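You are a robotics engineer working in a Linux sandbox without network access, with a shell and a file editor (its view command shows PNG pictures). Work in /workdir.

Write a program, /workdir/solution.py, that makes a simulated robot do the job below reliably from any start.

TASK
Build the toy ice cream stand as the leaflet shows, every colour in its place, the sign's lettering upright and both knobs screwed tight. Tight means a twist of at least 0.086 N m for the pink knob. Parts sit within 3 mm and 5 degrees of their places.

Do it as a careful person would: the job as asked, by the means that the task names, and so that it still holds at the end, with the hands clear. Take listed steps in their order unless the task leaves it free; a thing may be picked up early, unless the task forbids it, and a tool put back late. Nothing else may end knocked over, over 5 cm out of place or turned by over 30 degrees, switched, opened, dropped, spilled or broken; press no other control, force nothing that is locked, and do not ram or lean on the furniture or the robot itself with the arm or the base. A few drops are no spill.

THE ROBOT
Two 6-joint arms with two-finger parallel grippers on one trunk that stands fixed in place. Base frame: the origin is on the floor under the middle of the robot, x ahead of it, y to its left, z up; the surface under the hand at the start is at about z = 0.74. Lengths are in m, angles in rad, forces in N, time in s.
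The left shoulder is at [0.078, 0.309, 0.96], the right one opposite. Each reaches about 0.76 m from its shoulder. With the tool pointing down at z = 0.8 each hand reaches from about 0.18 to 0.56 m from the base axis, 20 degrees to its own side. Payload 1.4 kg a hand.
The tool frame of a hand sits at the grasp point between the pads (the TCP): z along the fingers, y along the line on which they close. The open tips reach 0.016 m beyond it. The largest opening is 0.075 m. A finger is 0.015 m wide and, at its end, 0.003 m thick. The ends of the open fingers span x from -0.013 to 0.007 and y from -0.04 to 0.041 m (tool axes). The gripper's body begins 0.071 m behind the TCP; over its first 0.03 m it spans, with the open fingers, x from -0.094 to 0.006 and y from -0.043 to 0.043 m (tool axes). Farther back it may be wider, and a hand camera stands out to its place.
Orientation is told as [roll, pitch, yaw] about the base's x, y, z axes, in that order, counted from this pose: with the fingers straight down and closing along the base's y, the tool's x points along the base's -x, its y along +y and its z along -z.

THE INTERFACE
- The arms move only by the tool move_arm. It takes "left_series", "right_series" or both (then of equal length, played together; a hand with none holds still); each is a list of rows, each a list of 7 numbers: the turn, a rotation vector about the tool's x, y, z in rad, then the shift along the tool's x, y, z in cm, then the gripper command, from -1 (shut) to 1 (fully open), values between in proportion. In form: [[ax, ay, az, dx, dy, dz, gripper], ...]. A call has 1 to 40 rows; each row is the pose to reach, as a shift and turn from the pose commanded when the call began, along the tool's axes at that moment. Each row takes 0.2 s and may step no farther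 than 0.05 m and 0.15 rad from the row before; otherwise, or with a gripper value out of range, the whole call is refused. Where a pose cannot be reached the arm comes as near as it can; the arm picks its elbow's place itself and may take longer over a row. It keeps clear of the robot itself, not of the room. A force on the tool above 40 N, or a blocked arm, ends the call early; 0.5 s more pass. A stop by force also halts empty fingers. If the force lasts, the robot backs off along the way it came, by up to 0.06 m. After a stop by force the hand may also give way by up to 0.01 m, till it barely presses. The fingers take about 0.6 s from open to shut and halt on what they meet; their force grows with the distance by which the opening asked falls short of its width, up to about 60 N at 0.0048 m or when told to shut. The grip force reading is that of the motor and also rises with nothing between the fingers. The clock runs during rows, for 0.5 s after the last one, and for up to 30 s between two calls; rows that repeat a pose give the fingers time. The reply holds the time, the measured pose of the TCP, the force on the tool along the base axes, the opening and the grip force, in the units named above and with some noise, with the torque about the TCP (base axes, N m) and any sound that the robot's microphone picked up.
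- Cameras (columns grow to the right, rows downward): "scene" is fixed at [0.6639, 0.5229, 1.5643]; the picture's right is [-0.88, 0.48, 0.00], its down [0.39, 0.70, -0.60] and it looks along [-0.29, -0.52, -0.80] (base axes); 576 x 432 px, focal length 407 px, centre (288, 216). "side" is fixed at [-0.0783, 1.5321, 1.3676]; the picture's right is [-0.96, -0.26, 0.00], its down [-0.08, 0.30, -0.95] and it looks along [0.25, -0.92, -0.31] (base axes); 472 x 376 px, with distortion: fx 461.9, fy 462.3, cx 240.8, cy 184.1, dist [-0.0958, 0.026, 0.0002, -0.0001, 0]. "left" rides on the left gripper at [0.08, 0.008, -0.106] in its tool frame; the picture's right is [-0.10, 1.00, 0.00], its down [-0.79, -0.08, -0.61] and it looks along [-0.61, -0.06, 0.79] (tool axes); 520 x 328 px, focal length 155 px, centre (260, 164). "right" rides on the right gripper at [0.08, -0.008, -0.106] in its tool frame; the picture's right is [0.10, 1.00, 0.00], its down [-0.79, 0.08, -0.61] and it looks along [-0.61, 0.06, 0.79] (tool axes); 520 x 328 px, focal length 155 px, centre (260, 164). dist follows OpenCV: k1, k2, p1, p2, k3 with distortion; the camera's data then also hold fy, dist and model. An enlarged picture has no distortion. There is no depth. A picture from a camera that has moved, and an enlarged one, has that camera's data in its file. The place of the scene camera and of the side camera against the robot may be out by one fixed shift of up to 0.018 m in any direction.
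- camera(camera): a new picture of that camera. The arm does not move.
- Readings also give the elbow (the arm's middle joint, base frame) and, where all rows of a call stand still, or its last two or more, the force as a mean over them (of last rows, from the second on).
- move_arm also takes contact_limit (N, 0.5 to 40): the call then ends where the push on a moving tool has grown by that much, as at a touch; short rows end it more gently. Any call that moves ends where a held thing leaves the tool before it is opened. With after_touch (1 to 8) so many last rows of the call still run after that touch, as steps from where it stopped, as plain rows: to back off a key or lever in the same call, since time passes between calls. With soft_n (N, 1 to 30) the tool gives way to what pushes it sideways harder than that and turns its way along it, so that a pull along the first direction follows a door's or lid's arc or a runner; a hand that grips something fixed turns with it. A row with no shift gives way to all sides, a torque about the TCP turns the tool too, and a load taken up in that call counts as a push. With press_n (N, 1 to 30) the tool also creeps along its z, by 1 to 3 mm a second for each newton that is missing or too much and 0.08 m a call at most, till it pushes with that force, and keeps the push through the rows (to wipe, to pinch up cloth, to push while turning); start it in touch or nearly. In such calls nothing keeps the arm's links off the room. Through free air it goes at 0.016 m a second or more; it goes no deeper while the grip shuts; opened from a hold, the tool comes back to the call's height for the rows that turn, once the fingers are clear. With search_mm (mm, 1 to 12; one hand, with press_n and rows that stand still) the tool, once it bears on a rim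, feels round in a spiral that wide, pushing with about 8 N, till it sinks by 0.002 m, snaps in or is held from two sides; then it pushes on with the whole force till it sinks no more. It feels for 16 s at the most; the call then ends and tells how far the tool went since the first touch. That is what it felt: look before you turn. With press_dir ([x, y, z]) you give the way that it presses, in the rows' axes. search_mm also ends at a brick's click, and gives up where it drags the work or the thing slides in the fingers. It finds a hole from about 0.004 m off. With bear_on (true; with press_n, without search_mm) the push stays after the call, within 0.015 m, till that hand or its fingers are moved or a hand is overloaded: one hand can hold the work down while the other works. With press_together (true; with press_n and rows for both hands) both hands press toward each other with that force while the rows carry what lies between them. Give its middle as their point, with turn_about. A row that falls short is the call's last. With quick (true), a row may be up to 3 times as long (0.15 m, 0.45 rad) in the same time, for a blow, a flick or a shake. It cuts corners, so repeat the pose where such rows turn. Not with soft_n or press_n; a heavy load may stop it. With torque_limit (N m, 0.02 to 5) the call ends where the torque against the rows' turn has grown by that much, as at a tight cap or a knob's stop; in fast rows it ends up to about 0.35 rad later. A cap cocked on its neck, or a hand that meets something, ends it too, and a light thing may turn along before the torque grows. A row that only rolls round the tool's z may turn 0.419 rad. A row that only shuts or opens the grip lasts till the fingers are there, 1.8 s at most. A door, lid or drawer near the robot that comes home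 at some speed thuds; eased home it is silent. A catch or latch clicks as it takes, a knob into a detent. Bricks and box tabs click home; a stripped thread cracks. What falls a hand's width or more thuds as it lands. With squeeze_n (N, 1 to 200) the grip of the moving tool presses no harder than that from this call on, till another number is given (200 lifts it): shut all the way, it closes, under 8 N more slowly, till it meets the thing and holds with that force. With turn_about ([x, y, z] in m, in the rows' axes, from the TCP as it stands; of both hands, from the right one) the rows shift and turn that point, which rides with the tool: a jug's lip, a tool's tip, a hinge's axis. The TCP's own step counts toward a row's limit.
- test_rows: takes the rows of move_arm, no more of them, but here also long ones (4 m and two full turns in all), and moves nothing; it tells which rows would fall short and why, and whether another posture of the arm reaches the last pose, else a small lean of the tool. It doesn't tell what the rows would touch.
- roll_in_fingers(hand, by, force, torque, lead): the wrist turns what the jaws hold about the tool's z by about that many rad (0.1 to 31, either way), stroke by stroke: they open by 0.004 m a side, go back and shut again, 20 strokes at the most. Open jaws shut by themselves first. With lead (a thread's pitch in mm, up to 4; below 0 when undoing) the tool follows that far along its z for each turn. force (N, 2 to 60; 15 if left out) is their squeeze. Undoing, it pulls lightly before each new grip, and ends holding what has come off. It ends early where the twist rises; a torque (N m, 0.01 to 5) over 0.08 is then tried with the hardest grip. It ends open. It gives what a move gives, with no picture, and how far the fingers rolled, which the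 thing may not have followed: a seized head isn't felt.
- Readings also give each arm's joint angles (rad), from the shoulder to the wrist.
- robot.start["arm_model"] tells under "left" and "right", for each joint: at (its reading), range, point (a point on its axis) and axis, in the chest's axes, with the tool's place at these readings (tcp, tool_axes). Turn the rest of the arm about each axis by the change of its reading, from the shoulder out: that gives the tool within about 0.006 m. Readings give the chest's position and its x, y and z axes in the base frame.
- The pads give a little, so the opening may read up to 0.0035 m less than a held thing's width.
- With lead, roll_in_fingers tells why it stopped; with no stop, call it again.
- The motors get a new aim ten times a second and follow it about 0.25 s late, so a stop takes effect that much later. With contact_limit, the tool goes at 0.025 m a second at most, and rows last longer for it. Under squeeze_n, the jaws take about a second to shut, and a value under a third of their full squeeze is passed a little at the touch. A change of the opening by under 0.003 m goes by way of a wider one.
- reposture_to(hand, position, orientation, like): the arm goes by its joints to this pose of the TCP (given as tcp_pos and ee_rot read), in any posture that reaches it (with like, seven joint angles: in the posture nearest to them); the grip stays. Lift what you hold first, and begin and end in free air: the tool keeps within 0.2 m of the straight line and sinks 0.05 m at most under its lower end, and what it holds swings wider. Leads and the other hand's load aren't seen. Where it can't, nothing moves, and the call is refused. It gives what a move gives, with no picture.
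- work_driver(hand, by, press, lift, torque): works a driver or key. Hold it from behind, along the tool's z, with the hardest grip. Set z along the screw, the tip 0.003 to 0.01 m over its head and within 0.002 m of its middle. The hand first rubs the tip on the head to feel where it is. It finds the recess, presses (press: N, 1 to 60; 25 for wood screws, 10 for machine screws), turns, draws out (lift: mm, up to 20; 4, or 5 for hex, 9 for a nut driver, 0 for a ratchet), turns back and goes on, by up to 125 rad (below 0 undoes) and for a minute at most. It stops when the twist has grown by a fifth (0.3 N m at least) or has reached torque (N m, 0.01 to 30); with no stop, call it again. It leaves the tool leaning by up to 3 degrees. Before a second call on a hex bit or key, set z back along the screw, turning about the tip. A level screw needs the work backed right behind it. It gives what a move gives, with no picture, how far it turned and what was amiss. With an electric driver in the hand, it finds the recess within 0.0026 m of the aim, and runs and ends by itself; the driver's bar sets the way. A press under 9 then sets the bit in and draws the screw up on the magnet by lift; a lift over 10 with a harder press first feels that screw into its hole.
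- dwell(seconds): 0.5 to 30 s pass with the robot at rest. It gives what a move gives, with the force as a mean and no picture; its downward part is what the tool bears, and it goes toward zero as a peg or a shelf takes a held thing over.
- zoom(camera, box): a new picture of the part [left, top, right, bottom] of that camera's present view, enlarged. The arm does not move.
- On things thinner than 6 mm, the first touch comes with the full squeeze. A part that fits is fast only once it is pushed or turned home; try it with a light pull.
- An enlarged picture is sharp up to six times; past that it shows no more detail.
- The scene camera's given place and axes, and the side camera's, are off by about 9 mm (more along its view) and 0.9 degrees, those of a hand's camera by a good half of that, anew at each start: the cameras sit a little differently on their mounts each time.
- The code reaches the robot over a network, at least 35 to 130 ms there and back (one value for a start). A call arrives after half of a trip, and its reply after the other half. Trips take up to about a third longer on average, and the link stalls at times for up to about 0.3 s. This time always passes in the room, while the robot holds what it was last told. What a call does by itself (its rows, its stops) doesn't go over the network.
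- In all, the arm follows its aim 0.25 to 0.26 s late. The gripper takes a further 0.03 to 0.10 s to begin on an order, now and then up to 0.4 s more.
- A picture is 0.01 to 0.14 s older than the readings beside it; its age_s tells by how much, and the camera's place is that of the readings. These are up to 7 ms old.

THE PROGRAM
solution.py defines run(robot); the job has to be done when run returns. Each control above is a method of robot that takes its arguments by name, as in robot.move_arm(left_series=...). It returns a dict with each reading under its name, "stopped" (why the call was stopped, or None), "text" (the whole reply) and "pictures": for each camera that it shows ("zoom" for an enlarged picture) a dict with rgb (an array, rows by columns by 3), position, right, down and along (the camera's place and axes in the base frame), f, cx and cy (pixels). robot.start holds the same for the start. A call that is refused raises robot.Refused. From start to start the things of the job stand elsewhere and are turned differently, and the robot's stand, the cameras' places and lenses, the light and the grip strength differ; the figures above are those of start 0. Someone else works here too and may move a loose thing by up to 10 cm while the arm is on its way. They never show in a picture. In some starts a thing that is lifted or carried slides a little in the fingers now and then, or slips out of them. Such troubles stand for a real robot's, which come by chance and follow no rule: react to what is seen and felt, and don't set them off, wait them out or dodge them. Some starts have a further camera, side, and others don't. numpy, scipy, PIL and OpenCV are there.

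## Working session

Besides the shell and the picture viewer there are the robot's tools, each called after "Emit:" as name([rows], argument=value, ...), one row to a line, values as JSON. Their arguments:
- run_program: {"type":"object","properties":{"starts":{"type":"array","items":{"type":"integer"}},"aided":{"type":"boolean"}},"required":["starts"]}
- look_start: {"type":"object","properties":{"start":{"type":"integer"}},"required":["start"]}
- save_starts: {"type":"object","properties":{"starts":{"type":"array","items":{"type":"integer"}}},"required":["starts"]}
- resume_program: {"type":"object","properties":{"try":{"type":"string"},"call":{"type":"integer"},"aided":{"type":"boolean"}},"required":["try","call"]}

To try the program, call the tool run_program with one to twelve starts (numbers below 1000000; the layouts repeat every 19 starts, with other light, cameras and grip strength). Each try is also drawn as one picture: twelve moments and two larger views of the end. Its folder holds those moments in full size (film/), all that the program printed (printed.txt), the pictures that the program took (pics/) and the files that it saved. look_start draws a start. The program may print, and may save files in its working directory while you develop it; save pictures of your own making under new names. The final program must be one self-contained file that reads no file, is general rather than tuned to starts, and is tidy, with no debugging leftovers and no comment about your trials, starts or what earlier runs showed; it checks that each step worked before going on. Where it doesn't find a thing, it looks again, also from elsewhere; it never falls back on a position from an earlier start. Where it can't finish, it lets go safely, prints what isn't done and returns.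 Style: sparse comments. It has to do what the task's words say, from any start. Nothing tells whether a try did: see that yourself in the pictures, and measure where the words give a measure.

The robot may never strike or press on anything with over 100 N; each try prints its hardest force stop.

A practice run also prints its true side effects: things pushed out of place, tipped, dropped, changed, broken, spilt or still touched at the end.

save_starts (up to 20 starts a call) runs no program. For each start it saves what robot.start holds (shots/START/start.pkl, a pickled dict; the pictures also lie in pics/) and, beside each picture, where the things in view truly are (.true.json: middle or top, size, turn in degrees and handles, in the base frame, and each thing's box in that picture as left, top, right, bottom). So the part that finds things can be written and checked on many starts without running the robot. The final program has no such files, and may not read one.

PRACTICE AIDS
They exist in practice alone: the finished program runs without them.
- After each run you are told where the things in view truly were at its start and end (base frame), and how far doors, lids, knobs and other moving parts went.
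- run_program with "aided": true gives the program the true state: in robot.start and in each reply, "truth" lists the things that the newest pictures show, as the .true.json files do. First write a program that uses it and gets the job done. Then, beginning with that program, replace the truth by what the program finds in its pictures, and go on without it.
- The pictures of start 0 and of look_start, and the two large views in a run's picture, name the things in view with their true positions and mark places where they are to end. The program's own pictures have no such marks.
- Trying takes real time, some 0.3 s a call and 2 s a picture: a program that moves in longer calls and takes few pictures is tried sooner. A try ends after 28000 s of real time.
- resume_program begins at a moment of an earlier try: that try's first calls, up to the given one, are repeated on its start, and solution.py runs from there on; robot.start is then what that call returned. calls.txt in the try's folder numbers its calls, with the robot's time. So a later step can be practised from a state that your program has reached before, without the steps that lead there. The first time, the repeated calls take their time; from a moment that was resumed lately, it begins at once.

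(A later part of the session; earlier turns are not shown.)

```bash
cd /workdir && cat src/a_geo.py src/b_parts.py src/d_arm.py
```

```text
"""Builds the toy ice cream stand: cones, scoops, toppings, posts, sign and knobs.

Everything is measured by fitting the outlines of the known parts to the pictures. The counter
serves as the target that calibrates both arms and the fixed cameras.
"""
from itertools import islice

import cv2
import numpy as np
from scipy.sparse.csgraph import dijkstra
from scipy.spatial import ConvexHull
from scipy.spatial.transform import Rotation

TABLE = 0.74
UP = np.array([0.0, 0.0, 1.0])
DOWNWARD = np.diag([-1.0, 1.0, -1.0])
SIDES = ("left", "right")
norm = np.linalg.norm


class Trouble(Exception):
    """A step did not work."""


# ---------------------------------------------------------------- geometry

def mat(v):
    return Rotation.from_rotvec(v).as_matrix()


def vec(R):
    return Rotation.from_matrix(R).as_rotvec()


def rz(a):
    return mat(np.multiply.outer(a, UP))


def unit(v):
    return v / np.maximum(norm(v, axis=-1, keepdims=True), 1e-12)


def skew(v):
    return np.array([[0, -v[2], v[1]], [v[2], 0, -v[0]], [-v[1], v[0], 0]])


def wrap(a, period=2 * np.pi):
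    return (a + period / 2) % period - period / 2


def heading(v):
    return np.arctan2(v[..., 1], v[..., 0])


def tool_axes(yaw, tilt):
    """Fingers pointing down, leaning by tilt toward the direction yaw."""
    return rz(yaw) @ mat(np.multiply.outer(tilt, [0.0, -1.0, 0.0])) @ DOWNWARD


def swing(a, b):
    """The least turn that takes the unit vector a to b."""
    c = np.cross(a, b)
    return mat(unit(c) * np.arctan2(norm(c), a @ b))


def spread(*sd):
    return np.diag(np.square(sd))


class Pose:
    """A place and its axes, or an array of them."""

    def __init__(self, p, R=None):
        self.p = np.array(p, float)
        self.R = np.eye(3) if R is None else R

    def __call__(self, points):
        p = self.p[..., None, :] if np.ndim(points) > 1 else self.p
        return np.asarray(points) @ np.swapaxes(self.R, -1, -2) + p

    def __mul__(self, other):
        return Pose((self.R @ other.p[..., None])[..., 0] + self.p, self.R @ other.R)

    def __getitem__(self, k):
        return Pose(self.p[k], self.R[k])

    def inv(self):
        back = np.swapaxes(self.R, -1, -2)
        return Pose(-(back @ self.p[..., None])[..., 0], back)

    def shifted(self, d):
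        return Pose(self.p + d, self.R)

    def raised(self, dz):
        return self.shifted(dz * UP)

    def twisted(self, x, about=None):
        """Shifted by x[:3] and turned by x[3:] round a point."""
        about = self.p if about is None else about
        turn = mat(x[3:])
        return Pose(about + turn @ (self.p - about) + x[:3], turn @ self.R)

    def minus(self, other):
        return np.r_[self.p - other.p, vec(self.R @ other.R.T)]

    @property
    def yaw(self):
        return heading(self.R[..., 0])

    @property
    def lean(self):
        return np.arccos(np.clip(self.R[..., 2, 2], -1, 1))


def stack(poses):
    return Pose([p.p for p in poses], np.array([p.R for p in poses]))


def between(poses, step, turn):
    """The poses with more put in, so that no step is longer than this."""
    way = [poses[0]]
    for a, b in zip(poses, poses[1:]):
        d = b.minus(a)
        n = int(np.ceil(max(norm(d[:3]) / step, norm(d[3:]) / turn, 1e-6)))
        way += [a.twisted(d * k / n) for k in range(1, n + 1)]
    return way


class Frame:
    """An uncertain pose that may ride on another. Its covariance is told in its own axes."""

    def __init__(self, local, cov=None, parent=None):
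        self.local, self.cov, self.parent = local, cov, parent

    @property
    def pose(self):
        return self.parent.pose * self.local if self.parent else self.local

    def line(self):
        return [self] + (self.parent.line() if self.parent else [])

    def put(self, pose, cov, parent=None):
        self.local, self.cov, self.parent = parent.pose.inv() * pose if parent else pose, cov, parent


# ---------------------------------------------------------------- the parts (sizes in mm)

# hue in degrees, how far it may stray, least and most saturation, least and most brightness
COLOURS = {
    "counter": (40, 8, 0.28, 0.85, 0.45, 1.0),
    "wood": (34, 6, 0.55, 1.0, 0.20, 1.0),
    "peg": (34, 10, 0.35, 1.0, 0.15, 1.0),
    "white": (0, 180, 0.0, 0.25, 0.42, 1.0),
    "pink": (-16, 11, 0.33, 0.62, 0.35, 1.0),
    "magenta": (-13, 7, 0.62, 0.92, 0.22, 1.0),
    "red": (-1, 4, 0.72, 1.0, 0.18, 1.0),
    "orange": (20, 7, 0.70, 1.0, 0.28, 1.0),
    "brown": (15, 7, 0.52, 1.0, 0.06, 0.38),
    "yellow": (51, 6, 0.56, 1.0, 0.32, 1.0),
    "green": (104, 15, 0.35, 0.75, 0.22, 1.0),
    "mint": (138, 22, 0.17, 0.45, 0.15, 1.0),
    "blue": (203, 10, 0.42, 0.85, 0.28, 1.0),
    "purple": (277, 18, 0.40, 0.95, 0.15, 1.0),
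    "dark": (0, 180, 0.0, 1.0, 0.0, 0.2),
}


def ring(radius, z=0.0, x=0.0, y=0.0, n=32):
    a = np.arange(n) * 2 * np.pi / n
    return np.c_[x + radius * np.cos(a), y + radius * np.sin(a), np.full(n, z)] / 1000


def oblong(dx, dy, z=0.0, x=0.0, y=0.0):
    return np.array([[x + i * dx, y + j * dy, z] for i, j in ((-1, -1), (1, -1), (1, 1), (-1, 1))]) / 1000


class Piece:
    """A convex lump of one colour; rough is how far its true outline may stray from it."""

    def __init__(self, colour, vertices, turned=False, rough=0.0001):
        self.colour, self.vertices, self.turned, self.rough = colour, vertices, turned, rough
        self.hull = ConvexHull(vertices)
        self.planes = np.unique(self.hull.equations.round(7), axis=0)
        low, high = vertices.min(0), vertices.max(0)
        self.centre, self.half = (low + high) / 2, (high - low) / 2
        self.radius = norm(vertices - self.centre, axis=1).max()

    def surface(self, count):
        """Points scattered over it, with their normals."""
        rng, corners = np.random.default_rng(0), self.vertices[self.hull.simplices]
        area = norm(np.cross(corners[:, 1] - corners[:, 0], corners[:, 2] - corners[:, 0]), axis=1)
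        k = rng.choice(len(area), count, p=area / area.sum())
        return (corners[k] * rng.dirichlet([1, 1, 1], count)[..., None]).sum(1), self.hull.equations[k, :3]

    def crossing(self, eye, points, margin):
        """Where the rays from the eye (0) to the points (1) enter it; infinity where they miss."""
        a = self.planes[:, :3] @ eye + self.planes[:, 3] - margin
        b = points @ self.planes[:, :3].T + self.planes[:, 3] - margin
        t = a / np.where(a == b, 1e-12, a - b)
        enter, leave = np.where(a >= b, t, 0).max(1), np.where(a < b, t, np.inf).min(1)
        return np.where(enter < leave, enter, np.inf)

    def distance(self, points):
        """From the cylinder or box round it."""
        d = abs(points - self.centre)
        if self.turned:
            d = np.stack([np.hypot(d[..., 0], d[..., 1]), d[..., 2]], -1) - self.half[1:]
        else:
            d = d - self.half
        return norm(np.maximum(d, 0), axis=-1) + np.minimum(d.max(-1), 0)


def lathe(colour, *profile, rough=0.0001):
    return Piece(colour, np.vstack([ring(r, z) for r, z in profile]), True, rough)


def block(colour, dx, dy, low, high, x=0.0, y=0.0, rough=0.0001):
    return Piece(colour, np.vstack([oblong(dx, dy, z, x, y) for z in (low, high)]), False, rough)


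class Rim:
    """The border of a flat face, with the face on its left. A chamfer adds a second, sunken loop."""

    def __init__(self, colour, loop, normal=UP, sunken=None):
        self.colour, self.loop, self.normal, self.sunken = colour, loop, np.array(normal), sunken


def hole(colour, loop, sunken):
    return Rim(colour, loop[::-1], UP, sunken[::-1])


def thinned(points, gap, most):
    chosen, distance = [], np.full(len(points), np.inf)
    while len(chosen) < most and distance.max() > gap:
        chosen.append(points[distance.argmax()])
        distance = np.minimum(distance, norm(points - chosen[-1], axis=1))
    return np.array(chosen)


class Shape:
    """turns: how many ways round its axis look alike (0: any). grips: x, height, width and cost of each."""

    def __init__(self, pieces, rims=(), turns=0, grips=()):
        self.pieces, self.rims, self.turns, self.grips = pieces, rims, turns, np.array(grips) / 1000
        self.vertices = np.vstack([p.vertices for p in pieces])
        low, high = self.vertices.min(0), self.vertices.max(0)
        self.centre, self.height = (low + high) / 2, high[2]
        self.radius = norm(self.vertices - self.centre, axis=1).max()
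        self.skin = thinned(np.vstack([self.vertices] + [p.surface(300)[0] for p in pieces]), 0.012, 120)


def peg(z):
    return lathe("peg", (4.9, z), (4.9, z + 9.3), (3.6, z + 11))


def scoop(colour):
    dome = lathe(colour, (19.5, 5), (21.8, 13), (21.9, 19), (19.4, 25.9), (14.8, 31.6), (10.8, 34))
    return Shape([dome, peg(34), lathe(colour, (19, 0), (23.2, 3.8), (20.5, 5.5), rough=0.001)],
                 grips=[(0, 17, 44, 0), (0, 21, 43, 0.5), (0, 43, 10, 2)])


def label(side):
    loop = oblong(100 * -side, 18, 0, 0, 20)[:, [0, 2, 1]] + [0, 0.011 * side, 0]
    return Rim("magenta", loop, [0, side, 0])


ROUND_HOLES = [(x, -28.5) for x in (-70, 0, 70)]
SQUARE_HOLES = [(x, 44.5) for x in (-118, 118)]
SHAPES = {
    "counter": Shape(
        [block("counter", 140, 68, 0, 36, rough=0.0008)],
        [Rim("counter", oblong(140, 68, 36))]
        + [hole("counter", ring(18, 36, *h), ring(16.5, 34.5, *h)) for h in ROUND_HOLES]
        + [hole("counter", oblong(11.2, 11.2, 36, *h), oblong(9.7, 9.7, 34.5, *h)) for h in SQUARE_HOLES], turns=1),
    "cone": Shape([lathe("wood", (22, 43), (22, 55), (21, 56)), peg(56),
                   lathe("wood", (15.9, 20), (20.1, 43)), lathe("wood", (15, 0), (15.9, 1.2), (15.9, 20))],
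                  grips=[(0, 50, 44, 0), (0, 65, 10, 2)]),
    **{name: scoop(name) for name in ("pink", "yellow", "blue", "brown", "green", "purple")},
    "swirl": Shape([lathe("white", (13, 0), (15.5, 6.5), (14.8, 13), (8.1, 26.6), (1.6, 35.2), rough=0.0007)], grips=[(0, 11, 29, 0), (0, 14, 29, 0.3), (0, 17, 29, 1)]),
    "cherry": Shape([lathe("red", (9.1, 0), (12.9, 4.6), (14, 11.3), (13.6, 17.8), (9, 25), (5, 27))], grips=[(0, 13, 28, 0), (0, 16, 28, 0.3), (0, 19, 28, 1)]),
    "toffee": Shape([lathe("orange", (10.3, 0), (11.3, 1), (11.3, 37), (10.3, 38))], grips=[(0, 22, 23, 0), (0, 30, 23, 0.5)]),
    "knob": Shape([lathe("magenta", (12, 0), (15.4, 3), (15.4, 17.5), (12, 23.5), (3.5, 26.3), rough=0.0004)],
                  grips=[(0, 13, 30.5, 0), (0, 15.5, 30.5, 0.3), (0, 18, 30.5, 1)]),
    "post": Shape([block("mint", 9, 9, 0, 160), lathe("peg", (5, 160), (5, 210), (3.5, 212))], turns=4,
                  grips=[(0, 140, 18, 0), (0, 115, 18, 0), (0, 90, 18, 0.2)]),
    "sign": Shape([block("white", 135, 11, 0, 40)],
                  [label(1), label(-1)] + [Rim("white", ring(5.9, 40, x)[::-1]) for x, _ in SQUARE_HOLES],
                  turns=2, grips=[(x, z, 22, (x / 45) ** 2) for x in range(-75, 76, 15) for z in (16, 24)]),
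    "holder": Shape([block("wood", 51, 30, 0, 20, rough=0.001)], turns=2),
    "leaflet": Shape([block("white", 2, 210, 0, 297, 2, rough=0.001), block(None, 50, 200, 20, 200, 55)], turns=1),
}


class Thing(Frame):
    def __init__(self, kind, pose, cov=None, parent=None):
        super().__init__(pose, cov, parent)
        self.kind, self.shape = kind, SHAPES[kind]

    @property
    def centre(self):
        return self.pose(self.shape.centre)

    def solids(self):
        pose = self.pose
        return [(piece, pose, self) for piece in self.shape.pieces]

    def loosen(self, sideways, height, lean, yaw):
        """Sets its uncertainty, told in the world's axes."""
        axes = np.kron(np.eye(2), self.pose.R)
        self.cov = axes.T @ spread(sideways, sideways, height, lean, lean, yaw) @ axes


# ---------------------------------------------------------------- arms

class Chain:
    """Nominal kinematics of one arm."""
    OFFSET, UPPER, FORE, LINK, HAND = 0.02, 0.264, (-0.06, 0.245), 0.074, np.array([0.044, 0.0, 0.1662])
    JOINTS = [0, 1, 3, 4, 5, 6]

    def __init__(self, model, chest):
        self.range = np.array(model["range"])[self.JOINTS]
        self.base = np.array([*model["point"][0][:2], 0.0]) + chest
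        self.sign = np.sign(model["axis"][0][2])

    def solve(self, p, R):
        """Joint angles, the margin to the limits, and the places of elbow, forearm end and wrist."""
        wrist = p - R @ self.HAND
        w = wrist - self.base
        azimuth = heading(w)
        out = np.stack([np.cos(azimuth), np.sin(azimuth), 0 * azimuth], -1)
        x, z = R[..., 0], R[..., 2]
        pitch = np.arctan2((z * out).sum(-1), z[..., 2]) % (2 * np.pi)
        q5 = np.arccos(np.clip(self.sign * (z * np.cross(UP, out)).sum(-1), -1, 1))
        sin, cos = np.sin(pitch)[..., None], np.cos(pitch)[..., None]
        e = out * cos - UP * sin
        q6 = self.sign * np.arctan2((np.cross(e, x) * z).sum(-1), (e * x).sum(-1))
        end = wrist - self.LINK * (out * sin + UP * cos)
        r, h = ((end - self.base) * out).sum(-1) - self.OFFSET, end[..., 2] - self.base[2]
        fore = np.hypot(*self.FORE)
        bend = np.arccos(np.clip((r * r + h * h - self.UPPER ** 2 - fore ** 2) / (2 * self.UPPER * fore), -1, 1))
        q2 = np.arctan2(r, h) - np.arctan2(fore * np.sin(bend), self.UPPER + fore * np.cos(bend))
        q3 = bend - np.arctan2(*self.FORE)
        q = np.stack([self.sign * azimuth, q2, q3, pitch - q2 - q3, q5, q6], -1)
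        margin = np.minimum(q - self.range[:, 0], self.range[:, 1] - q).min(-1)
        margin = np.minimum(margin, np.minimum(q3 - 0.5, 1.2 - abs(q5 - np.pi / 2)))
        elbow = self.base + out * (self.OFFSET + self.UPPER * np.sin(q2))[..., None] \
            + UP * self.UPPER * np.cos(q2)[..., None]
        return q, margin, (elbow, end, wrist)

    def easy(self, p):
        """The pose at a place that lies farthest from the joints' limits."""
        R = tool_axes(heading(p - self.base), np.arange(0.15, 1.2, 0.1))
        return Pose(p, R[np.minimum(self.solve(p, R)[1], 0.3).argmax()])

    def links(self, pose):
        """Each joint's point, its link's axes and its own axis."""
        q, _, (elbow, end, wrist) = self.solve(pose.p, pose.R)
        turn = rz(self.sign * q[0])
        R = [np.eye(3), turn] + [turn @ mat([0, a, 0]) for a in np.cumsum(q[1:4])]
        R.append(R[4] @ mat([self.sign * q[4], 0, 0]))
        points = [self.base, self.base + turn[:, 0] * self.OFFSET, elbow, end, wrist, wrist]
        axes = [UP * self.sign] + [turn[:, 1]] * 3 + [R[4][:, 0] * self.sign, pose.R[:, 2] * self.sign]
        return q, list(zip(points, R, axes))


class Bend:
    """Bayesian linear model of how far the hand truly lies from its readings."""
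    WAVES, NOISE = 40, np.array([0.0004] * 3 + [0.0013] * 3)

    def __init__(self, chain):
        self.chain = chain
        rng = np.random.default_rng(0)
        self.wave, self.phase = rng.normal(size=(self.WAVES, 6)), rng.uniform(0, 2 * np.pi, self.WAVES)
        n = self.features(Pose(chain.base + [0.3, 0, -0.1], DOWNWARD), 0.0).shape[1]
        self.mean, self.cov = np.zeros(n), np.eye(n)

    def features(self, pose, play):
        q, links = self.chain.links(pose)
        zero, columns = np.zeros((3, 3)), []
        for i, (point, R, axis) in enumerate(links):
            joint = np.r_[np.cross(axis, pose.p - point), axis][:, None]
            columns += [np.r_[-skew(pose.p - point) @ R, R] * 0.007, np.r_[R, zero] * 0.0015, joint * 0.023]
            if i == 0:
                columns += [joint * play * 0.002, np.r_[np.eye(3), zero] * 0.015]
        waves = np.cos(self.wave @ q + self.phase) * np.sqrt(2 / self.WAVES)
        return np.hstack(columns + [np.r_[pose.R, zero] * 0.006, np.r_[zero, pose.R] * 0.008,
                                    np.kron(np.diag([0.0006] * 3 + [0.004] * 3), waves)])

    def error(self, pose, play):
        return self.features(pose, play) @ self.mean

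    def spread(self, pose, play):
        A = self.features(pose, play)
        return A @ self.cov @ A.T + np.diag(self.NOISE ** 2)

    def learn(self, pose, play, pull, information):
        """Takes in a sighting, given as its information and its pull away from the prediction."""
        A = self.features(pose, play)
        gain = self.cov @ A.T @ np.linalg.inv(np.eye(6) + information @ self.spread(pose, play))
        self.mean = self.mean + gain @ pull
        self.cov = self.cov - gain @ information @ A @ self.cov


# the finger's cross-sections along the tool: z, least and most x, thickness
FINGER = [(16, -9, 4, 3), (-14, -38, 6, 8), (-50, -75, 6, 23), (-70, -94, 6, 28)]


def finger(side, low, high):
    return Piece("dark", np.array([[x, side * y, z] for z, back, front, thick in (low, high)
                                   for x in (back, front) for y in (0, thick)]) / 1000, rough=0.0003)


FINGERS = {side: [finger(side, *pair) for pair in zip(FINGER, FINGER[1:])] for side in (-1, 1)}
HAND = [block("dark", 50, 45, -105, -71, -44, rough=0.002), block("dark", 34, 34, -200, -105, -44, rough=0.001),
        block("dark", 30, 30, -196, -136, -90, rough=0.001)]
LENS = [Piece("dark", np.array([[x, y, z] for x, z in ((89, -98), (104, -117), (85, -132), (70, -113))
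                                for y in (-19, 19)]) / 1000, rough=0.001),
        block("dark", 40, 8, -150, -118, 30, rough=0.001)]
LIMBS = [block("dark", 40, 40, -35, 1000 * length + 35, rough=0.002) for length in (0.074, 0.252, 0.264)]
SHAPES["tip-1"], SHAPES["tip1"] = Shape(FINGERS[-1][:1]), Shape(FINGERS[1][:1])


def zoom_box(frame, picture, points, most):
    """The part of a camera's picture that holds these points."""
    q = frame.pose.inv()(points)
    u = picture["f"] * q[:, :2] / np.maximum(q[:, 2:], 0.01) + [picture["cx"], picture["cy"]]
    size = np.array(picture["rgb"].shape[1::-1], float)
    low, high = np.clip(u.min(0), 0, size), np.clip(u.max(0), 0, size)
    span = size * np.clip(((high - low) / size).max(), 1 / most, 1)
    low = np.clip((low + high - span) / 2, 0, size - span)
    return [int(round(v)) for v in (*low, *(low + span))]


def cube(centre, radius):
    return centre + radius * np.array([[x, y, z] for x in (-1, 1) for y in (-1, 1) for z in (-1, 1)])


class Camera:
    def __init__(self, robot, name, frame=None):
        self.robot, self.name, self.first = robot, name, robot.start["pictures"][name]
        self.frame = frame or Frame(camera_pose(self.first), spread(0.012, 0.012, 0.02, 0.014, 0.014, 0.014))

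    def take(self, points, most=6.0):
        box = zoom_box(self.frame, self.first, points, most)
        return self.robot.zoom(camera=self.name, box=box)["pictures"]["zoom"]


class Arm:
    """One arm, moved by where its fingers truly are."""

    def __init__(self, robot, side):
        self.robot, self.side = robot, side
        start = robot.start
        self.chain = Chain(start["arm_model"][side], np.array(start["chest position"]))
        self.bend = Bend(self.chain)
        self.play, self.azimuth, self.fingers, self.residue = 0.0, None, Pose(np.zeros(3)), np.zeros(6)
        self.hand, self.held = Frame(None), None
        self.opening = start[side + "_width"]
        self.note(start)
        self.command = self.read
        self.mount = self.read.inv() * camera_pose(start["pictures"][side])
        self.camera = Camera(robot, side, Frame(self.mount, None, self.hand))

    def note(self, reply):
        side = self.side
        self.width = reply[side + "_width"]
        self.force, self.torque = np.array(reply[side + "_force"]), np.array(reply[side + "_torque"])  #dbg
        self.set_reading(Pose(reply[side + "_tcp_pos"],
                              Rotation.from_euler("xyz", reply[side + "_ee_rot"]).as_matrix() @ DOWNWARD))

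    def set_reading(self, read):
        azimuth = self.chain.solve(read.p, read.R)[0][0]
        if self.azimuth is not None:
            self.play = np.clip(self.play + (azimuth - self.azimuth) / 0.002, -1, 1)
        self.read, self.azimuth, pose = read, azimuth, self.true(read)
        axes = np.kron(np.eye(2), pose.R)
        self.hand.put(pose, axes.T @ self.bend.spread(read, self.play) @ axes)

    def error(self, read):
        return self.bend.error(read, self.play) + self.residue

    def true(self, read):
        return read.twisted(self.error(read)) * self.fingers

    @property
    def pose(self):
        return self.hand.local

    def reading_for(self, pose):
        goal = read = pose * self.fingers.inv()
        for _ in range(3):
            read = goal.twisted(-self.error(read))
        return read

    def learn(self, lasting=True):
        """Takes in what a fit has found out about the hand, for good or for this place only."""
        axes = np.kron(np.eye(2), self.pose.R)
        after, before = np.linalg.inv(axes @ self.hand.cov @ axes.T), self.bend.spread(self.read, self.play)
        error = (self.pose * self.fingers.inv()).minus(self.read)
        if lasting:
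            pull = after @ (error - self.error(self.read)) + (after - np.linalg.inv(before)) @ self.residue
            self.bend.learn(self.read, self.play, pull, after - np.linalg.inv(before))
        self.residue = error - self.bend.error(self.read, self.play)

    def solids(self, own_view=False, pose=None):
        pose = pose or self.pose
        found = [(piece, pose * Pose([0, side * self.width / 2, 0]), self) for side in (-1, 1) for piece in FINGERS[side]]
        found += [(piece, pose, self) for piece in HAND + ([] if own_view else LENS)]
        elbow, end, wrist = self.chain.solve(pose.p, pose.R)[2]
        joints = [wrist, end, elbow, self.chain.base]
        return found + [(limb, Pose(a, swing(UP, unit(b - a))), self) for limb, a, b in zip(LIMBS, joints, joints[1:])]

    def send(self, reads, **options):
        """Plays poses, given as readings, as the rows of one call."""
        grip = float(np.clip(2 * self.opening / 0.075 - 1, -1, 1))
        steps = [self.command.inv() * r for r in reads]
        rows = [[*map(float, vec(s.R)), *map(float, 100 * s.p), grip] for s in steps]
        reply = self.robot.move_arm(**{self.side + "_series": rows}, **options)
        self.note(reply)
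        short = "out of reach" in reply["text"]
        self.command = self.read if short or reply["stopped"] else reads[-1]
        if reply["stopped"] and "torque_limit" in options and "torque" in reply["stopped"]:
            return True
        if short or reply["stopped"]:
            raise Trouble(reply["stopped"] or f"the {self.side} arm fell short")
        return False

    def follow(self, reads, step=0.035, turn=0.12, rest=0, **options):
        """Returns whether the twist asked for has ended the move."""
        rows = between([self.command, *reads], step, turn)[1:] + [reads[-1]] * rest
        return any(self.send(rows[k:k + 40], **options) for k in range(0, len(rows), 40))

    def move(self, *poses, **options):
        return self.follow([self.reading_for(p) for p in poses], **options)

    def advance(self, *poses, step=0.008):
        """Moves by what is missing to these poses, so that the lag of the soft joints cancels."""
        lag = self.command.minus(self.read)
        self.follow([self.reading_for(p).twisted(lag) for p in poses], step)

    def nudge(self, shift, step=0.012):
        self.follow([self.command.shifted(shift)], step)

    def arrive(self, *poses, **options):
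        """Moves through free air, and finds the commanded pose again if a stop has left it uncertain."""
        self.move(*poses, rest=1, **options)
        if norm(self.read.minus(self.command) * [1, 1, 0.5, 0.15, 0.15, 0.15]) > 0.007:
            say("resync", self.read.minus(self.command) * 1000)  #dbg
            self.command = self.read
            self.move(poses[-1], rest=1)

    def open_to(self, width, **options):
        self.opening = min(width, 0.075)
        self.send([self.command] * 3, **options)
```

Emit:
run_program(starts=[0,12,6,7], aided=true)

```text
start 0: the program ran to its end; ended at 735 s after 483 calls; force stops 0; side effects: none; picture: runs/021_start0/film.png
truly, at the start (base frame, m): toy ice cream counter middle [0.353, 0.009, 0.758], turned -86.0 degrees; toy cone middle [0.565, 0.172, 0.773], turned -76.0 degrees; pink toy scoop middle [0.288, -0.204, 0.762], turned 14.0 degrees; brown toy scoop middle [0.222, -0.373, 0.762], turned -62.0 degrees; toy cream swirl middle [0.476, 0.13, 0.757], turned -176.0 degrees; toy cone middle [0.411, -0.338, 0.773], turned 139.0 degrees; yellow toy scoop middle [0.438, 0.341, 0.762], turned -159.0 degrees; green toy scoop middle [0.345, 0.197, 0.762], turned -71.0 degrees; toy cherry middle [0.248, -0.278, 0.754], turned 32.0 degrees; toy cone middle [0.308, 0.278, 0.773], turned 123.0 degrees; blue toy scoop middle [0.572, 0.074, 0.762], turned -83.0 degrees; purple toy scoop middle [0.311, 0.394, 0.762], turned 85.0 degrees; toy toffee stick middle [0.307, -0.324, 0.759], turned 110.0 degrees; green post middle [0.515, -0.089, 0.851], turned -121.0 degrees; green post middle [0.486, -0.137, 0.851], turned -121.0 degrees; ice cream sign middle [0.197, 0.015, 0.76], turned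 -96.0 degrees
truly, at the end (base frame, m): toy ice cream counter middle [0.353, 0.009, 0.758], turned -86.0 degrees; toy cone middle [0.33, -0.063, 0.791], turned -87.0 degrees; pink toy scoop middle [0.32, 0.076, 0.836], turned -72.0 degrees; brown toy scoop middle [0.321, 0.077, 0.87], turned 72.0 degrees; toy cream swirl middle [0.321, 0.076, 0.899], turned -86.0 degrees; toy cone middle [0.325, 0.007, 0.791], turned 25.0 degrees; yellow toy scoop middle [0.325, 0.007, 0.836], turned 11.0 degrees; green toy scoop middle [0.325, 0.006, 0.87], turned -85.0 degrees; toy cherry middle [0.325, 0.006, 0.895], turned 12.0 degrees; toy cone middle [0.32, 0.076, 0.791], turned -57.0 degrees; blue toy scoop middle [0.33, -0.063, 0.836], turned -56.0 degrees; purple toy scoop middle [0.33, -0.063, 0.87], turned -71.0 degrees; toy toffee stick middle [0.33, -0.063, 0.901], turned -138.0 degrees; green post middle [0.406, -0.106, 0.864], turned -85.0 degrees; green post middle [0.39, 0.129, 0.864], turned -86.0 degrees; ice cream sign middle [0.197, 0.015, 0.76], turned -96.0 degrees
Trying again: no way to bring the sign
Trying again: no way to bring the sign
Trying again: no way to bring the sign
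Trying again: no way to bring the sign
Trying again: no way to bring the sign
Trying again: no way to bring the sign
Trying again: no way to bring the sign
Trying again: no way to bring the sign
Trying again: no way to bring the sign
Trying again: no way to bring the sign
Trying again: no way to bring the sign
Trying again: no way to bring the sign
Trying again: no way to bring the sign
Trying again: no way to bring the sign
left: ['sign', 'knob', 'knob']

start 12: the program ran to its end; ended at 289 s after 205 calls; force stops 0; side effects: none; picture: runs/021_start12/film.png
truly, at the start (base frame, m): toy ice cream counter middle [0.458, -0.115, 0.758], turned -89.0 degrees; toy cone middle [0.504, 0.342, 0.773], turned 61.0 degrees; pink toy scoop middle [0.514, -0.426, 0.762], turned -28.0 degrees; brown toy scoop middle [0.414, -0.359, 0.762], turned 5.0 degrees; toy cream swirl middle [0.472, 0.277, 0.757], turned -94.0 degrees; toy cone middle [0.693, -0.159, 0.773], turned -56.0 degrees; yellow toy scoop middle [0.664, 0.247, 0.762], turned 24.0 degrees; green toy scoop middle [0.311, 0.109, 0.762], turned 61.0 degrees; toy cherry middle [0.297, -0.194, 0.754], turned 145.0 degrees; toy cone middle [0.492, 0.103, 0.773], turned -16.0 degrees; blue toy scoop middle [0.689, -0.332, 0.762], turned 98.0 degrees; purple toy scoop middle [0.427, 0.19, 0.762], turned 24.0 degrees; toy toffee stick middle [0.472, -0.304, 0.759], turned 27.0 degrees; green post middle [0.585, -0.292, 0.851], turned -90.0 degrees; green post middle [0.585, -0.348, 0.851], turned -90.0 degrees; ice cream sign middle [0.357, -0.108, 0.76], turned -89.0 degrees
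truly, at the end (base frame, m): toy ice cream counter middle [0.458, -0.115, 0.758], turned -89.0 degrees; toy cone middle [0.429, -0.045, 0.791], turned -21.0 degrees; pink toy scoop middle [0.429, -0.046, 0.836], turned -88.0 degrees; brown toy scoop middle [0.414, -0.359, 0.762], turned 5.0 degrees; toy cream swirl middle [0.472, 0.277, 0.757], turned -94.0 degrees; toy cone middle [0.432, -0.185, 0.791], turned -86.0 degrees; yellow toy scoop middle [0.43, -0.116, 0.836], turned -21.0 degrees; green toy scoop middle [0.311, 0.109, 0.762], turned 61.0 degrees; toy cherry middle [0.297, -0.194, 0.754], turned 145.0 degrees; toy cone middle [0.43, -0.115, 0.791], turned -22.0 degrees; blue toy scoop middle [0.689, -0.332, 0.762], turned 98.0 degrees; purple toy scoop middle [0.427, 0.19, 0.762], turned 24.0 degrees; toy toffee stick middle [0.472, -0.304, 0.759], turned 27.0 degrees; green post middle [0.585, -0.292, 0.851], turned -90.0 degrees; green post middle [0.585, -0.331, 0.851], turned -90.0 degrees; ice cream sign middle [0.357, -0.108, 0.76], turned -89.0 degrees
Trying again: the fingers did not get to the cone
Trying again: the post is not where it was
                    ~~~~~~~~~~~~~~^^^^^^^^^^^^^^^^^
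  File "solution.py", line 1745, in aided_recognise
    if t.tilt > 8: say('FALLEN', t.kind, t.centre, t.tilt); raise SystemError('fallen')
                                                            ^^^^^^^^^^^^^^^^^^^^^^^^^^^
SystemError: fallen

start 6: the program ran to its end; ended at 1287 s after 659 calls; force stops 0; side effects: none; picture: runs/021_start6/film.png
truly, at the start (base frame, m): toy ice cream counter middle [0.389, -0.009, 0.758], turned 91.0 degrees; toy cone middle [0.504, -0.025, 0.773], turned -2.0 degrees; pink toy scoop middle [0.304, -0.21, 0.762], turned 70.0 degrees; brown toy scoop middle [0.614, -0.282, 0.762], turned 154.0 degrees; toy cream swirl middle [0.617, -0.037, 0.757], turned -41.0 degrees; toy cone middle [0.277, -0.365, 0.773], turned 71.0 degrees; yellow toy scoop middle [0.568, 0.162, 0.762], turned -66.0 degrees; green toy scoop middle [0.259, 0.184, 0.762], turned -69.0 degrees; toy cherry middle [0.236, -0.134, 0.754], turned 124.0 degrees; toy cone middle [0.389, 0.24, 0.773], turned -166.0 degrees; blue toy scoop middle [0.544, -0.366, 0.762], turned 176.0 degrees; purple toy scoop middle [0.313, 0.34, 0.762], turned -5.0 degrees; toy toffee stick middle [0.536, -0.175, 0.759], turned -29.0 degrees; green post middle [0.403, -0.227, 0.851], turned -70.0 degrees; green post middle [0.422, -0.28, 0.851], turned -70.0 degrees; ice cream sign middle [0.285, -0.03, 0.76], turned -90.0 degrees
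truly, at the end (base frame, m): toy ice cream counter middle [0.389, -0.009, 0.758], turned 91.0 degrees; toy cone middle [0.419, -0.078, 0.791], turned -115.0 degrees; pink toy scoop middle [0.419, -0.078, 0.836], turned 29.0 degrees; brown toy scoop middle [0.419, -0.078, 0.87], turned 163.0 degrees; toy cream swirl middle [0.42, -0.078, 0.899], turned 71.0 degrees; toy cone middle [0.417, -0.009, 0.791], turned 133.0 degrees; yellow toy scoop middle [0.417, -0.009, 0.836], turned -164.0 degrees; green toy scoop middle [0.417, -0.009, 0.87], turned -125.0 degrees; toy cherry middle [0.418, -0.008, 0.895], turned 121.0 degrees; toy cone middle [0.416, 0.062, 0.791], turned 166.0 degrees; blue toy scoop middle [0.416, 0.062, 0.836], turned -14.0 degrees; purple toy scoop middle [0.416, 0.062, 0.87], turned 99.0 degrees; toy toffee stick middle [0.415, 0.062, 0.901], turned 69.0 degrees; green post middle [0.346, -0.128, 0.864], turned 89.0 degrees; green post middle [0.341, 0.107, 0.864], turned -1.0 degrees; ice cream sign middle [0.343, -0.01, 0.938], turned -89.0 degrees
Trying again: the toffee is not where it was
left: []

start 7: the program ran to its end; ended at 1266 s after 685 calls; force stops 0; side effects: none; picture: runs/021_start7/film.png
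truly, at the start (base frame, m): toy ice cream counter middle [0.411, -0.085, 0.758], turned -95.0 degrees; toy cone middle [0.284, 0.148, 0.773], turned -29.0 degrees; pink toy scoop middle [0.354, -0.462, 0.762], turned 80.0 degrees; brown toy scoop middle [0.439, -0.461, 0.762], turned -94.0 degrees; toy cream swirl middle [0.572, 0.09, 0.757], turned 120.0 degrees; toy cone middle [0.624, -0.094, 0.773], turned 30.0 degrees; yellow toy scoop middle [0.475, 0.147, 0.762], turned 15.0 degrees; green toy scoop middle [0.385, 0.151, 0.762], turned -56.0 degrees; toy cherry middle [0.265, -0.296, 0.754], turned -7.0 degrees; toy cone middle [0.256, 0.281, 0.773], turned 35.0 degrees; blue toy scoop middle [0.45, -0.298, 0.762], turned -16.0 degrees; purple toy scoop middle [0.352, 0.265, 0.762], turned 145.0 degrees; toy toffee stick middle [0.351, -0.323, 0.759], turned 168.0 degrees; green post middle [0.583, -0.231, 0.851], turned -63.0 degrees; green post middle [0.609, -0.28, 0.851], turned -63.0 degrees; ice cream sign middle [0.255, -0.101, 0.76], turned -92.0 degrees
truly, at the end (base frame, m): toy ice cream counter middle [0.411, -0.085, 0.758], turned -95.0 degrees; toy cone middle [0.389, -0.012, 0.791], turned -57.0 degrees; pink toy scoop middle [0.389, -0.012, 0.836], turned -162.0 degrees; brown toy scoop middle [0.389, -0.012, 0.87], turned 26.0 degrees; toy cream swirl middle [0.389, -0.012, 0.899], turned -163.0 degrees; toy cone middle [0.377, -0.152, 0.791], turned -28.0 degrees; yellow toy scoop middle [0.383, -0.082, 0.836], turned -50.0 degrees; green toy scoop middle [0.383, -0.083, 0.87], turned 137.0 degrees; toy cherry middle [0.383, -0.083, 0.895], turned 33.0 degrees; toy cone middle [0.383, -0.082, 0.791], turned -93.0 degrees; blue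 toy scoop middle [0.377, -0.152, 0.836], turned 3.0 degrees; purple toy scoop middle [0.377, -0.152, 0.87], turned 99.0 degrees; toy toffee stick middle [0.377, -0.152, 0.901], turned -117.0 degrees; green post middle [0.466, 0.029, 0.864], turned -96.0 degrees; green post middle [0.445, -0.206, 0.864], turned -97.0 degrees; ice cream sign middle [0.456, -0.089, 0.938], turned -95.0 degrees
Trying again: the cone is not where it was
left: []
```

```bash
cd /workdir && cat src/c_view.py src/e_find.py
```

```text
# ---------------------------------------------------------------- pictures and outlines

def camera_pose(picture):
    axes = np.array([picture["right"], picture["down"], picture["along"]]).T
    return Pose(picture["position"], Rotation.from_matrix(axes).as_matrix())


def likeness(rgb, limits):
    """How well colours fit their limits, from 0 to 1."""
    hsv = cv2.cvtColor(np.float32(rgb / 255).reshape(-1, 1, 3), cv2.COLOR_RGB2HSV).reshape(rgb.shape)
    hue, stray, pale, deep, dark, bright = np.moveaxis(np.asarray(limits, np.float32), -1, 0)
    h, s, v = np.moveaxis(hsv, -1, 0)
    off = np.maximum.reduce([(abs(wrap(h - hue, 360)) - stray) / (2 + 0.3 * stray), (pale - s) / 0.06,
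                             (s - deep) / 0.06, (dark - v) / (0.01 + 0.25 * dark), (v - bright) / 0.15])
    return np.exp(-np.maximum(off, 0) ** 2)


class View:
    """A picture, the frame of its camera, and the robot's solids that may hide things in it."""

    def __init__(self, picture, frame, screens=list):
        self.rgb, self.frame, self.screens = np.float32(picture["rgb"]), frame, screens
        self.f, self.centre = picture["f"], np.array([picture["cx"], picture["cy"]]) - 0.5
        self.size = np.array(self.rgb.shape[1::-1])
        self.soft = cv2.GaussianBlur(self.rgb, (0, 0), 0.7)

    def frozen(self):
        """Keeps it true after the arms have moved on."""
        self.frame, self.screens = Frame(self.frame.pose), self.screens().copy
        return self

    def pixels(self, points):
        pose = self.frame.pose
        q = (np.asarray(points) - pose.p) @ pose.R
        return self.f * q[..., :2] / np.maximum(q[..., 2:], 1e-3) + self.centre

    def rays(self, pixels):
        u = (np.asarray(pixels, float) - self.centre) / self.f
        return np.concatenate([u, np.ones(u.shape[:-1] + (1,))], -1) @ self.frame.pose.R.T

    def at_height(self, pixels, z):
        d, eye = self.rays(pixels), self.frame.pose.p
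        return eye + d * ((z - eye[2]) / np.minimum(d[..., 2:], -1e-3))

    def scale(self, points):
        """Pixels to the metre at these points."""
        pose = self.frame.pose
        return self.f / np.maximum((points - pose.p) @ pose.R[:, 2], 1e-3)

    def inside(self, pixels, margin=0):
        return ((pixels >= margin) & (pixels <= self.size - 1 - margin)).all(-1)

    def sample(self, pixels, image=None):
        image, u = self.soft if image is None else image, np.float32(pixels).reshape(len(pixels), -1, 2)
        found = cv2.remap(image, u, None, cv2.INTER_LINEAR, borderMode=cv2.BORDER_REPLICATE)
        return found.reshape(pixels.shape[:-1] + image.shape[2:])

    def hidden(self, points, solids, owner=None, colours=None):
        """Which points lie behind a solid or, given their colours, in front of one of the same colour."""
        eye, covered = self.frame.pose.p, np.zeros(len(points), bool)
        rays = unit(points - eye)
        for piece, pose, whose in solids:
            near = ~covered & (norm(np.cross(pose(piece.centre) - eye, rays), axis=1) < piece.radius + 0.01)
            if near.any():
                back = pose.inv()
                t = piece.crossing(back(eye), back(points[near]), -0.0002 if whose is owner else 3 * piece.rough)
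                covered[near] = t < (0.999 if colours is None else np.where(colours[near] == piece.colour, 1.5, 0.999))
        return covered


def along(view, loop, gap):
    """Evenly spaced points on a loop: the side that each lies on, and how far along it."""
    u = view.pixels(loop)
    length = np.minimum(norm(np.roll(u, -1, 0) - u, axis=1), 1500)
    ends = np.r_[0, np.cumsum(length)]
    n = int(np.clip(ends[-1] / gap, 6, 140))
    return np.interp((np.arange(n) + 0.5) / n * ends[-1], ends, np.arange(len(ends)))


def on_loop(view, loop, marks):
    """The points at these marks, and the picture's normals to the right of the loop."""
    k = marks.astype(int) % len(loop)
    side = np.roll(loop, -1, 0)[k] - loop[k]
    points = loop[k] + side * (marks % 1)[:, None]
    t = unit(view.pixels(points + 1e-3 * side) - view.pixels(points))
    return points, np.c_[-t[:, 1], t[:, 0]]


class Outline:
    """The edge points of a thing that a view should show, with normals that point out of its colour."""

    def __init__(self, view, thing, solids=(), gap=5.0):
        pose, eye, parts = thing.pose, view.frame.pose.p, []
        for piece in (piece for piece in thing.shape.pieces if piece.colour):
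            vertices = pose(piece.vertices)
            loop = vertices[cv2.convexHull(np.float32(view.pixels(vertices)), clockwise=True, returnPoints=False)[:, 0]]
            points, normals = on_loop(view, loop, along(view, loop, gap))
            own = [solid for solid in thing.solids() if solid[0] is not piece]
            shown = ~view.hidden(points, own, thing, np.full(len(points), piece.colour))
            parts.append((points[shown], normals[shown], piece.colour, piece.rough, False))
        for rim in thing.shape.rims:
            loop = pose(rim.loop)
            if unit(eye - loop[0]) @ pose.R @ rim.normal > 0.15:
                marks = along(view, loop, gap)
                points, normals = on_loop(view, loop, marks)
                if rim.sunken is not None:
                    deeper = on_loop(view, pose(rim.sunken), marks)[0]
                    seen = ((view.pixels(deeper) - view.pixels(points)) * normals).sum(1) > 0
                    points[seen] = deeper[seen]
                parts.append((points, normals, rim.colour, 0.0001, True))
        points, normals = (np.vstack([part[k] for part in parts]) for k in (0, 1))
        colours, rough, rims = (np.concatenate([np.full(len(part[0]), part[k]) for part in parts]) for k in (2, 3, 4))
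        keep = view.inside(view.pixels(points), 4) & (view.scale(points) < view.f / 0.02)
        others = [solid for solid in [*solids, *view.screens()] if solid[2] is not thing]
        keep[keep] = ~view.hidden(points[keep], others, thing, colours[keep])
        self.view, self.thing, self.share = view, thing, keep.mean()
        self.points, self.normals, self.rough, self.rims = points[keep], normals[keep], rough[keep], rims[keep]
        self.limits = np.array([COLOURS[c] for c in colours[keep]]).reshape(-1, 6)
        self.pixels, self.scale = view.pixels(self.points), view.scale(self.points)

    def slopes(self, frame):
        """How far each point moves along its normal as a frame that carries it shifts and turns."""
        camera, pose = self.view.frame.pose, frame.pose
        lean = ((self.pixels - self.view.centre) * self.normals).sum(1) / self.view.f
        g = (np.c_[self.normals, -lean] * self.scale[:, None]) @ camera.R.T
        return np.c_[g @ pose.R, np.cross(self.points - pose.p, g) @ pose.R]

    def trace(self, reach, choices=5):
        """The likeliest edges within reach of each point, as offsets along its normal and their merits."""
        s = np.arange(-np.ceil(reach.max()) - 5, np.ceil(reach.max()) + 5.1, 0.7)
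        line = self.pixels[:, None] + s[None, :, None] * self.normals[:, None]
        across = np.c_[-self.normals[:, 1], self.normals[:, 0]][:, None]
        colour = sum(self.view.sample(line + k * across) for k in (-1, 0, 1)) / 3
        change = np.gradient(colour, s, axis=1)
        grey = change.mean(2, keepdims=True)
        strength = np.sqrt(grey[..., 0] ** 2 + 1.5 * ((change - grey) ** 2).sum(2))
        like = likeness(colour, self.limits[:, None])
        inner = np.maximum(np.roll(like, 3, 1), np.roll(like, 5, 1))
        outer = np.minimum(np.roll(like, -3, 1), np.roll(like, -5, 1))
        darker = self.rims[:, None] & (grey[..., 0] < 0)
        merit = strength ** 2 / (strength ** 2 + 25) * (0.15 + 0.85 * inner) * (1 - 0.75 * outer * ~darker)
        before, after = np.roll(strength, 1, 1), np.roll(strength, -1, 1)
        merit *= (strength > before) & (strength >= after) & (abs(s) <= reach[:, None]) & self.view.inside(line, 1)
        peak = s + 0.35 * (before - after) / np.minimum(before + after - 2 * strength, -1e-6)
        best = np.argsort(-merit * np.exp(-0.5 * (s / reach[:, None]) ** 2), 1)[:, :choices]
        return np.take_along_axis(peak, best, 1), np.take_along_axis(merit, best, 1)

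    def slide(self, offsets, merits, reach, blur):
        """The shift of the whole outline that puts most of it on edges, and its mean merit there."""
        steps = np.linspace(-reach, reach, 2 * int(np.clip(reach / np.median(blur), 1, 10)) + 1)
        shifts = np.stack(np.meshgrid(steps, steps), -1).reshape(-1, 2)
        k = slice(None, None, 1 + len(offsets) // 120)
        miss = np.float32((offsets[k] - (shifts @ self.normals[k].T)[..., None]) / blur[k, None])
        score = (merits[k] / (1 + miss ** 2)).max(2).mean(1) * (1 - 0.1 * (shifts ** 2).sum(1) / reach ** 2)
        return shifts[score.argmax()], score.max()


def fit(views, things, solids=list, rounds=5, start=None, search=1.0):
    """Refines all uncertain frames of the views and things together, maybe from given starting poses.

    Returns, for each view and thing, the number of edge points looked for and the share that was found.
    """
    frames = []
    for frame in [f for item in [v.frame for v in views] + list(things) for f in item.line()]:
        if frame.cov is not None and frame not in frames:
            frames.append(frame)
    pairs = [(view, thing) for view in views for thing in things]
    n = 6 * len(frames)
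    prior = np.diag(np.r_[np.zeros(n), np.full(len(pairs), 1 / 0.3 ** 2)])
    for k, frame in enumerate(frames):
        prior[6 * k:6 * k + 6, 6 * k:6 * k + 6] = np.linalg.inv(frame.cov)
    origin, x, wide = [f.local for f in frames], np.zeros(len(prior)), np.linalg.inv(prior)
    information, report = prior, {}
    for frame, pose in (start or {}).items():
        k, change = frames.index(frame), frame.local.inv() * pose
        x[6 * k:6 * k + 6], frame.local = np.r_[change.p, vec(change.R)], pose
    for turn in range(rounds):
        around, rows, report = solids(), [], {pair: (0, 0.0) for pair in pairs}
        for k, (view, thing) in enumerate(pairs):
            outline = Outline(view, thing, around)
            if len(outline.points) < 4:
                continue
            J = np.zeros((len(outline.points), len(x)))
            for i, frame in enumerate(frames):
                sign = (frame in thing.line()) - (frame in view.frame.line())
                if sign:
                    J[:, 6 * i:6 * i + 6] = sign * outline.slopes(frame)
            J[:, n + k] = 1
            noise = np.hypot(0.45, outline.rough * outline.scale)
            doubt = np.sqrt(((J @ wide) * J).sum(1)) * (search * 0.45 ** turn if turn < rounds - 1 else 0)
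            reach, guess = np.minimum(3 * (doubt + noise) + 1.5, 70), np.zeros(len(J))
            offsets, merits = outline.trace(reach)
            if np.median(doubt) > 2.5:
                doubt = np.minimum(doubt, 25) / 2.5
                guess = outline.normals @ outline.slide(offsets, merits, np.median(reach), noise + doubt / 2)[0]
            rows.append((J, offsets - x[n + k], merits, noise, doubt, guess, np.full(len(J), k)))
        if not rows:
            break
        J, offsets, merits, noise, doubt, guess, owner = (np.concatenate(column) for column in zip(*rows))
        for cool in (1, 0.7, 0.5, 0.35, 0.25, 0.15, 0.1):
            sd = np.hypot(1.5 * noise, doubt * cool)[:, None]
            weights = merits * np.exp(-0.5 * ((offsets - guess[:, None]) / sd) ** 2)
            total = weights.sum(1) + 1e-9
            trust = total / (total + 0.12)
            w = trust / (4 * noise ** 2 + (doubt * cool) ** 2)
            information = prior + J.T @ (J * w[:, None])
            step = np.linalg.solve(information, J.T @ (w * (weights * offsets).sum(1) / total) - prior @ x)
            guess = J @ step
        x = x + step
        for k, frame in enumerate(frames):
            frame.local = origin[k] * Pose(x[6 * k:6 * k + 3], mat(x[6 * k + 3:6 * k + 6]))
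        report.update({pairs[k]: ((owner == k).sum(), (trust[owner == k] > 0.5).mean()) for k in set(owner)})
    cov = np.linalg.inv(information)
    for k, frame in enumerate(frames):
        frame.cov = cov[6 * k:6 * k + 6, 6 * k:6 * k + 6]
    return report


# ---------------------------------------------------------------- finding things

AREA = np.array([[0.14, -0.58], [0.80, 0.58]])


def agreement(view, thing, solids, slack=0.001):
    """How much of a thing the view should show, how well its edges and colour are borne out, and a better place."""
    outline = Outline(view, thing, solids, gap=4.0)
    if len(outline.points) < 8 or outline.share < 0.2:
        return 0.0, 0.0, thing.pose.p
    scale = np.median(outline.scale)
    blur = 1.0 + (outline.rough + 0.25 * slack) * outline.scale
    shift, edges = outline.slide(*outline.trace(2 * blur + slack * outline.scale), slack * scale, blur)
    depth = np.clip(np.array([0.002, 0.004, 0.007]) * scale, 1.5, None)[:, None]
    within = (outline.pixels + shift)[:, None] - outline.normals[:, None] * depth
    colour = likeness(view.sample(within), outline.limits[:, None]).mean()
    centre = thing.centre
    place = thing.pose.p + view.at_height(view.pixels(centre) + shift, centre[2]) - centre
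    return outline.share * min(1.0, len(outline.points) / 50), edges * (0.25 + 0.75 * colour), place


def belief(views, thing, solids):
    """The weight of the evidence on a thing, and how well it bears the thing out."""
    weight, score = np.array([agreement(view, thing, solids)[:2] for view in views]).T
    return weight.sum(), weight @ score / max(weight.sum(), 1e-6)


def stances(kind, fallen=False):
    """The ways in which a thing may rest on the table."""
    shape = SHAPES[kind]
    if kind == "leaflet":
        return [Pose([0, 0, TABLE + 0.006], rz(yaw) @ mat([0, 0.527, 0])) for yaw in np.arange(-8, 9) * 0.08]
    if not fallen:
        step = 0.8 if kind == "post" else 0.1
        yaws = np.arange(0, 2 * np.pi / shape.turns, step) if shape.turns else [0.0]
        return [Pose([0, 0, TABLE + 0.005 * (kind == "post")], rz(yaw)) for yaw in yaws]
    if shape.turns:
        turns = [rz(yaw) @ mat([np.pi / 2, 0, 0]) for yaw in np.arange(0, 2 * np.pi, 0.1)]
    else:
        turns = [rz(yaw) @ mat([0, lean, 0]) for yaw in np.arange(12) * np.pi / 6 for lean in (1.3, 1.6, 2.0, 2.5)]
        turns.append(mat([0, np.pi, 0]))
    return [Pose([0, 0, TABLE - (shape.vertices @ R[2]).min()], R) for R in turns]


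def sightings(view, kind, poses, solids, count=6):
    """The places at which the colours of a view suggest a thing of this kind."""
    shape = SHAPES[kind]
    main = shape.pieces[0]
    like = np.float32(likeness(view.soft, COLOURS[main.colour]))
    taken = np.zeros(like.shape, np.uint8)
    for piece, pose, _ in [*solids, *view.screens()]:
        corners = pose(piece.vertices)
        if view.scale(corners).max() < view.f / 0.01:
            cv2.fillConvexPoly(taken, cv2.convexHull(np.int32(np.clip(view.pixels(corners), -9999, 9999))), 1)
    like = np.where(taken, np.minimum(like, 0.35), like)
    points, normals = main.surface(48)
    within, around = points - 0.003 * normals, points + (0.012 + 0.05 * shape.radius) * normals
    gap = np.clip(main.half.min() / 2, 0.005, 0.008)
    grid = np.stack(np.meshgrid(*[np.arange(*span, gap) for span in AREA.T], [0.0]), -1).reshape(-1, 3)
    found = []
    for pose in poses:
        middle = pose.R @ main.centre * [1, 1, 0]
        u = view.pixels(grid + pose(main.centre) * UP)
        shown = view.inside(u)
        cells = grid[shown][like[tuple(np.int32(u[shown].T[::-1]))] > 0.3] - middle
        cells = cells[::1 + len(cells) // 2500]
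        if len(cells):
            inner, outer = (view.sample(view.pixels(cells[:, None] + pose(p)), like).mean(1) for p in (within, around))
            score = inner - 0.7 * outer
            found += [(score[k], pose.shifted(cells[k])) for k in np.argsort(-score)[:400 // len(poses) + 4] if score[k] > 0.08]
    chosen = []
    for _, pose in sorted(found, key=lambda f: -f[0]):
        if len(chosen) < count and not any(alike(shape, pose, other) for other in chosen):
            chosen.append(pose)
    return chosen


def alike(shape, a, b):
    """Whether two poses put a shape's two ends at about the same places."""
    ends = shape.centre + np.array([[-1], [1]]) * (np.eye(3)[0] if shape.turns in (1, 2) else UP) * shape.radius / 2
    return norm(a(ends) - b(ends), axis=1).max() < 0.016


def overlaps(thing, solids):
    points = thing.pose(np.vstack([thing.shape.skin, thing.shape.centre]))
    return any(piece.distance(pose.inv()(points)).min() < -0.006
               for piece, pose, owner in solids if (thing.kind, owner.kind) != ("post", "holder"))


def find(views, kind, solids, fallen=False):
    """Things of a kind that the views show, with their scores, the best first."""
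    poses, rated = stances(kind, fallen), []
    large = SHAPES[kind].radius > 0.1
    for view in views:
        for pose in sightings(view, kind, poses, solids, 14 if fallen or large else 7):
            thing = Thing(kind, pose)
            weight, score, place = agreement(view, thing, solids, 0.02 if large else 0.008)
            thing.local = Pose(place, pose.R)
            rated.append((score * min(1, 2 * weight), thing))
    tried, found = [], []
    for score, thing in sorted(rated, key=lambda r: -r[0]):
        if score < 0.12 or len(tried) >= 7 or any(alike(thing.shape, thing.pose, other) for other in tried):
            continue
        tried.append(thing.pose)
        thing.loosen(0.008 if large else 0.004, 0.003 if fallen else 0.0005, 0.15 if fallen else 0.002,
                     0.5 if kind == "post" else 0.2 if fallen else 0.05)
        shown = [view for view in views if view.inside(view.pixels(thing.centre), -40)]
        if shown:
            fit(shown, [thing], lambda: solids, rounds=4)
            tried.append(thing.pose)
            weight, score = belief(shown, thing, solids)
            if not overlaps(thing, solids):
                found.append((score * weight / (weight + 0.3), thing))
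    return sorted(found, key=lambda f: -f[0])
```

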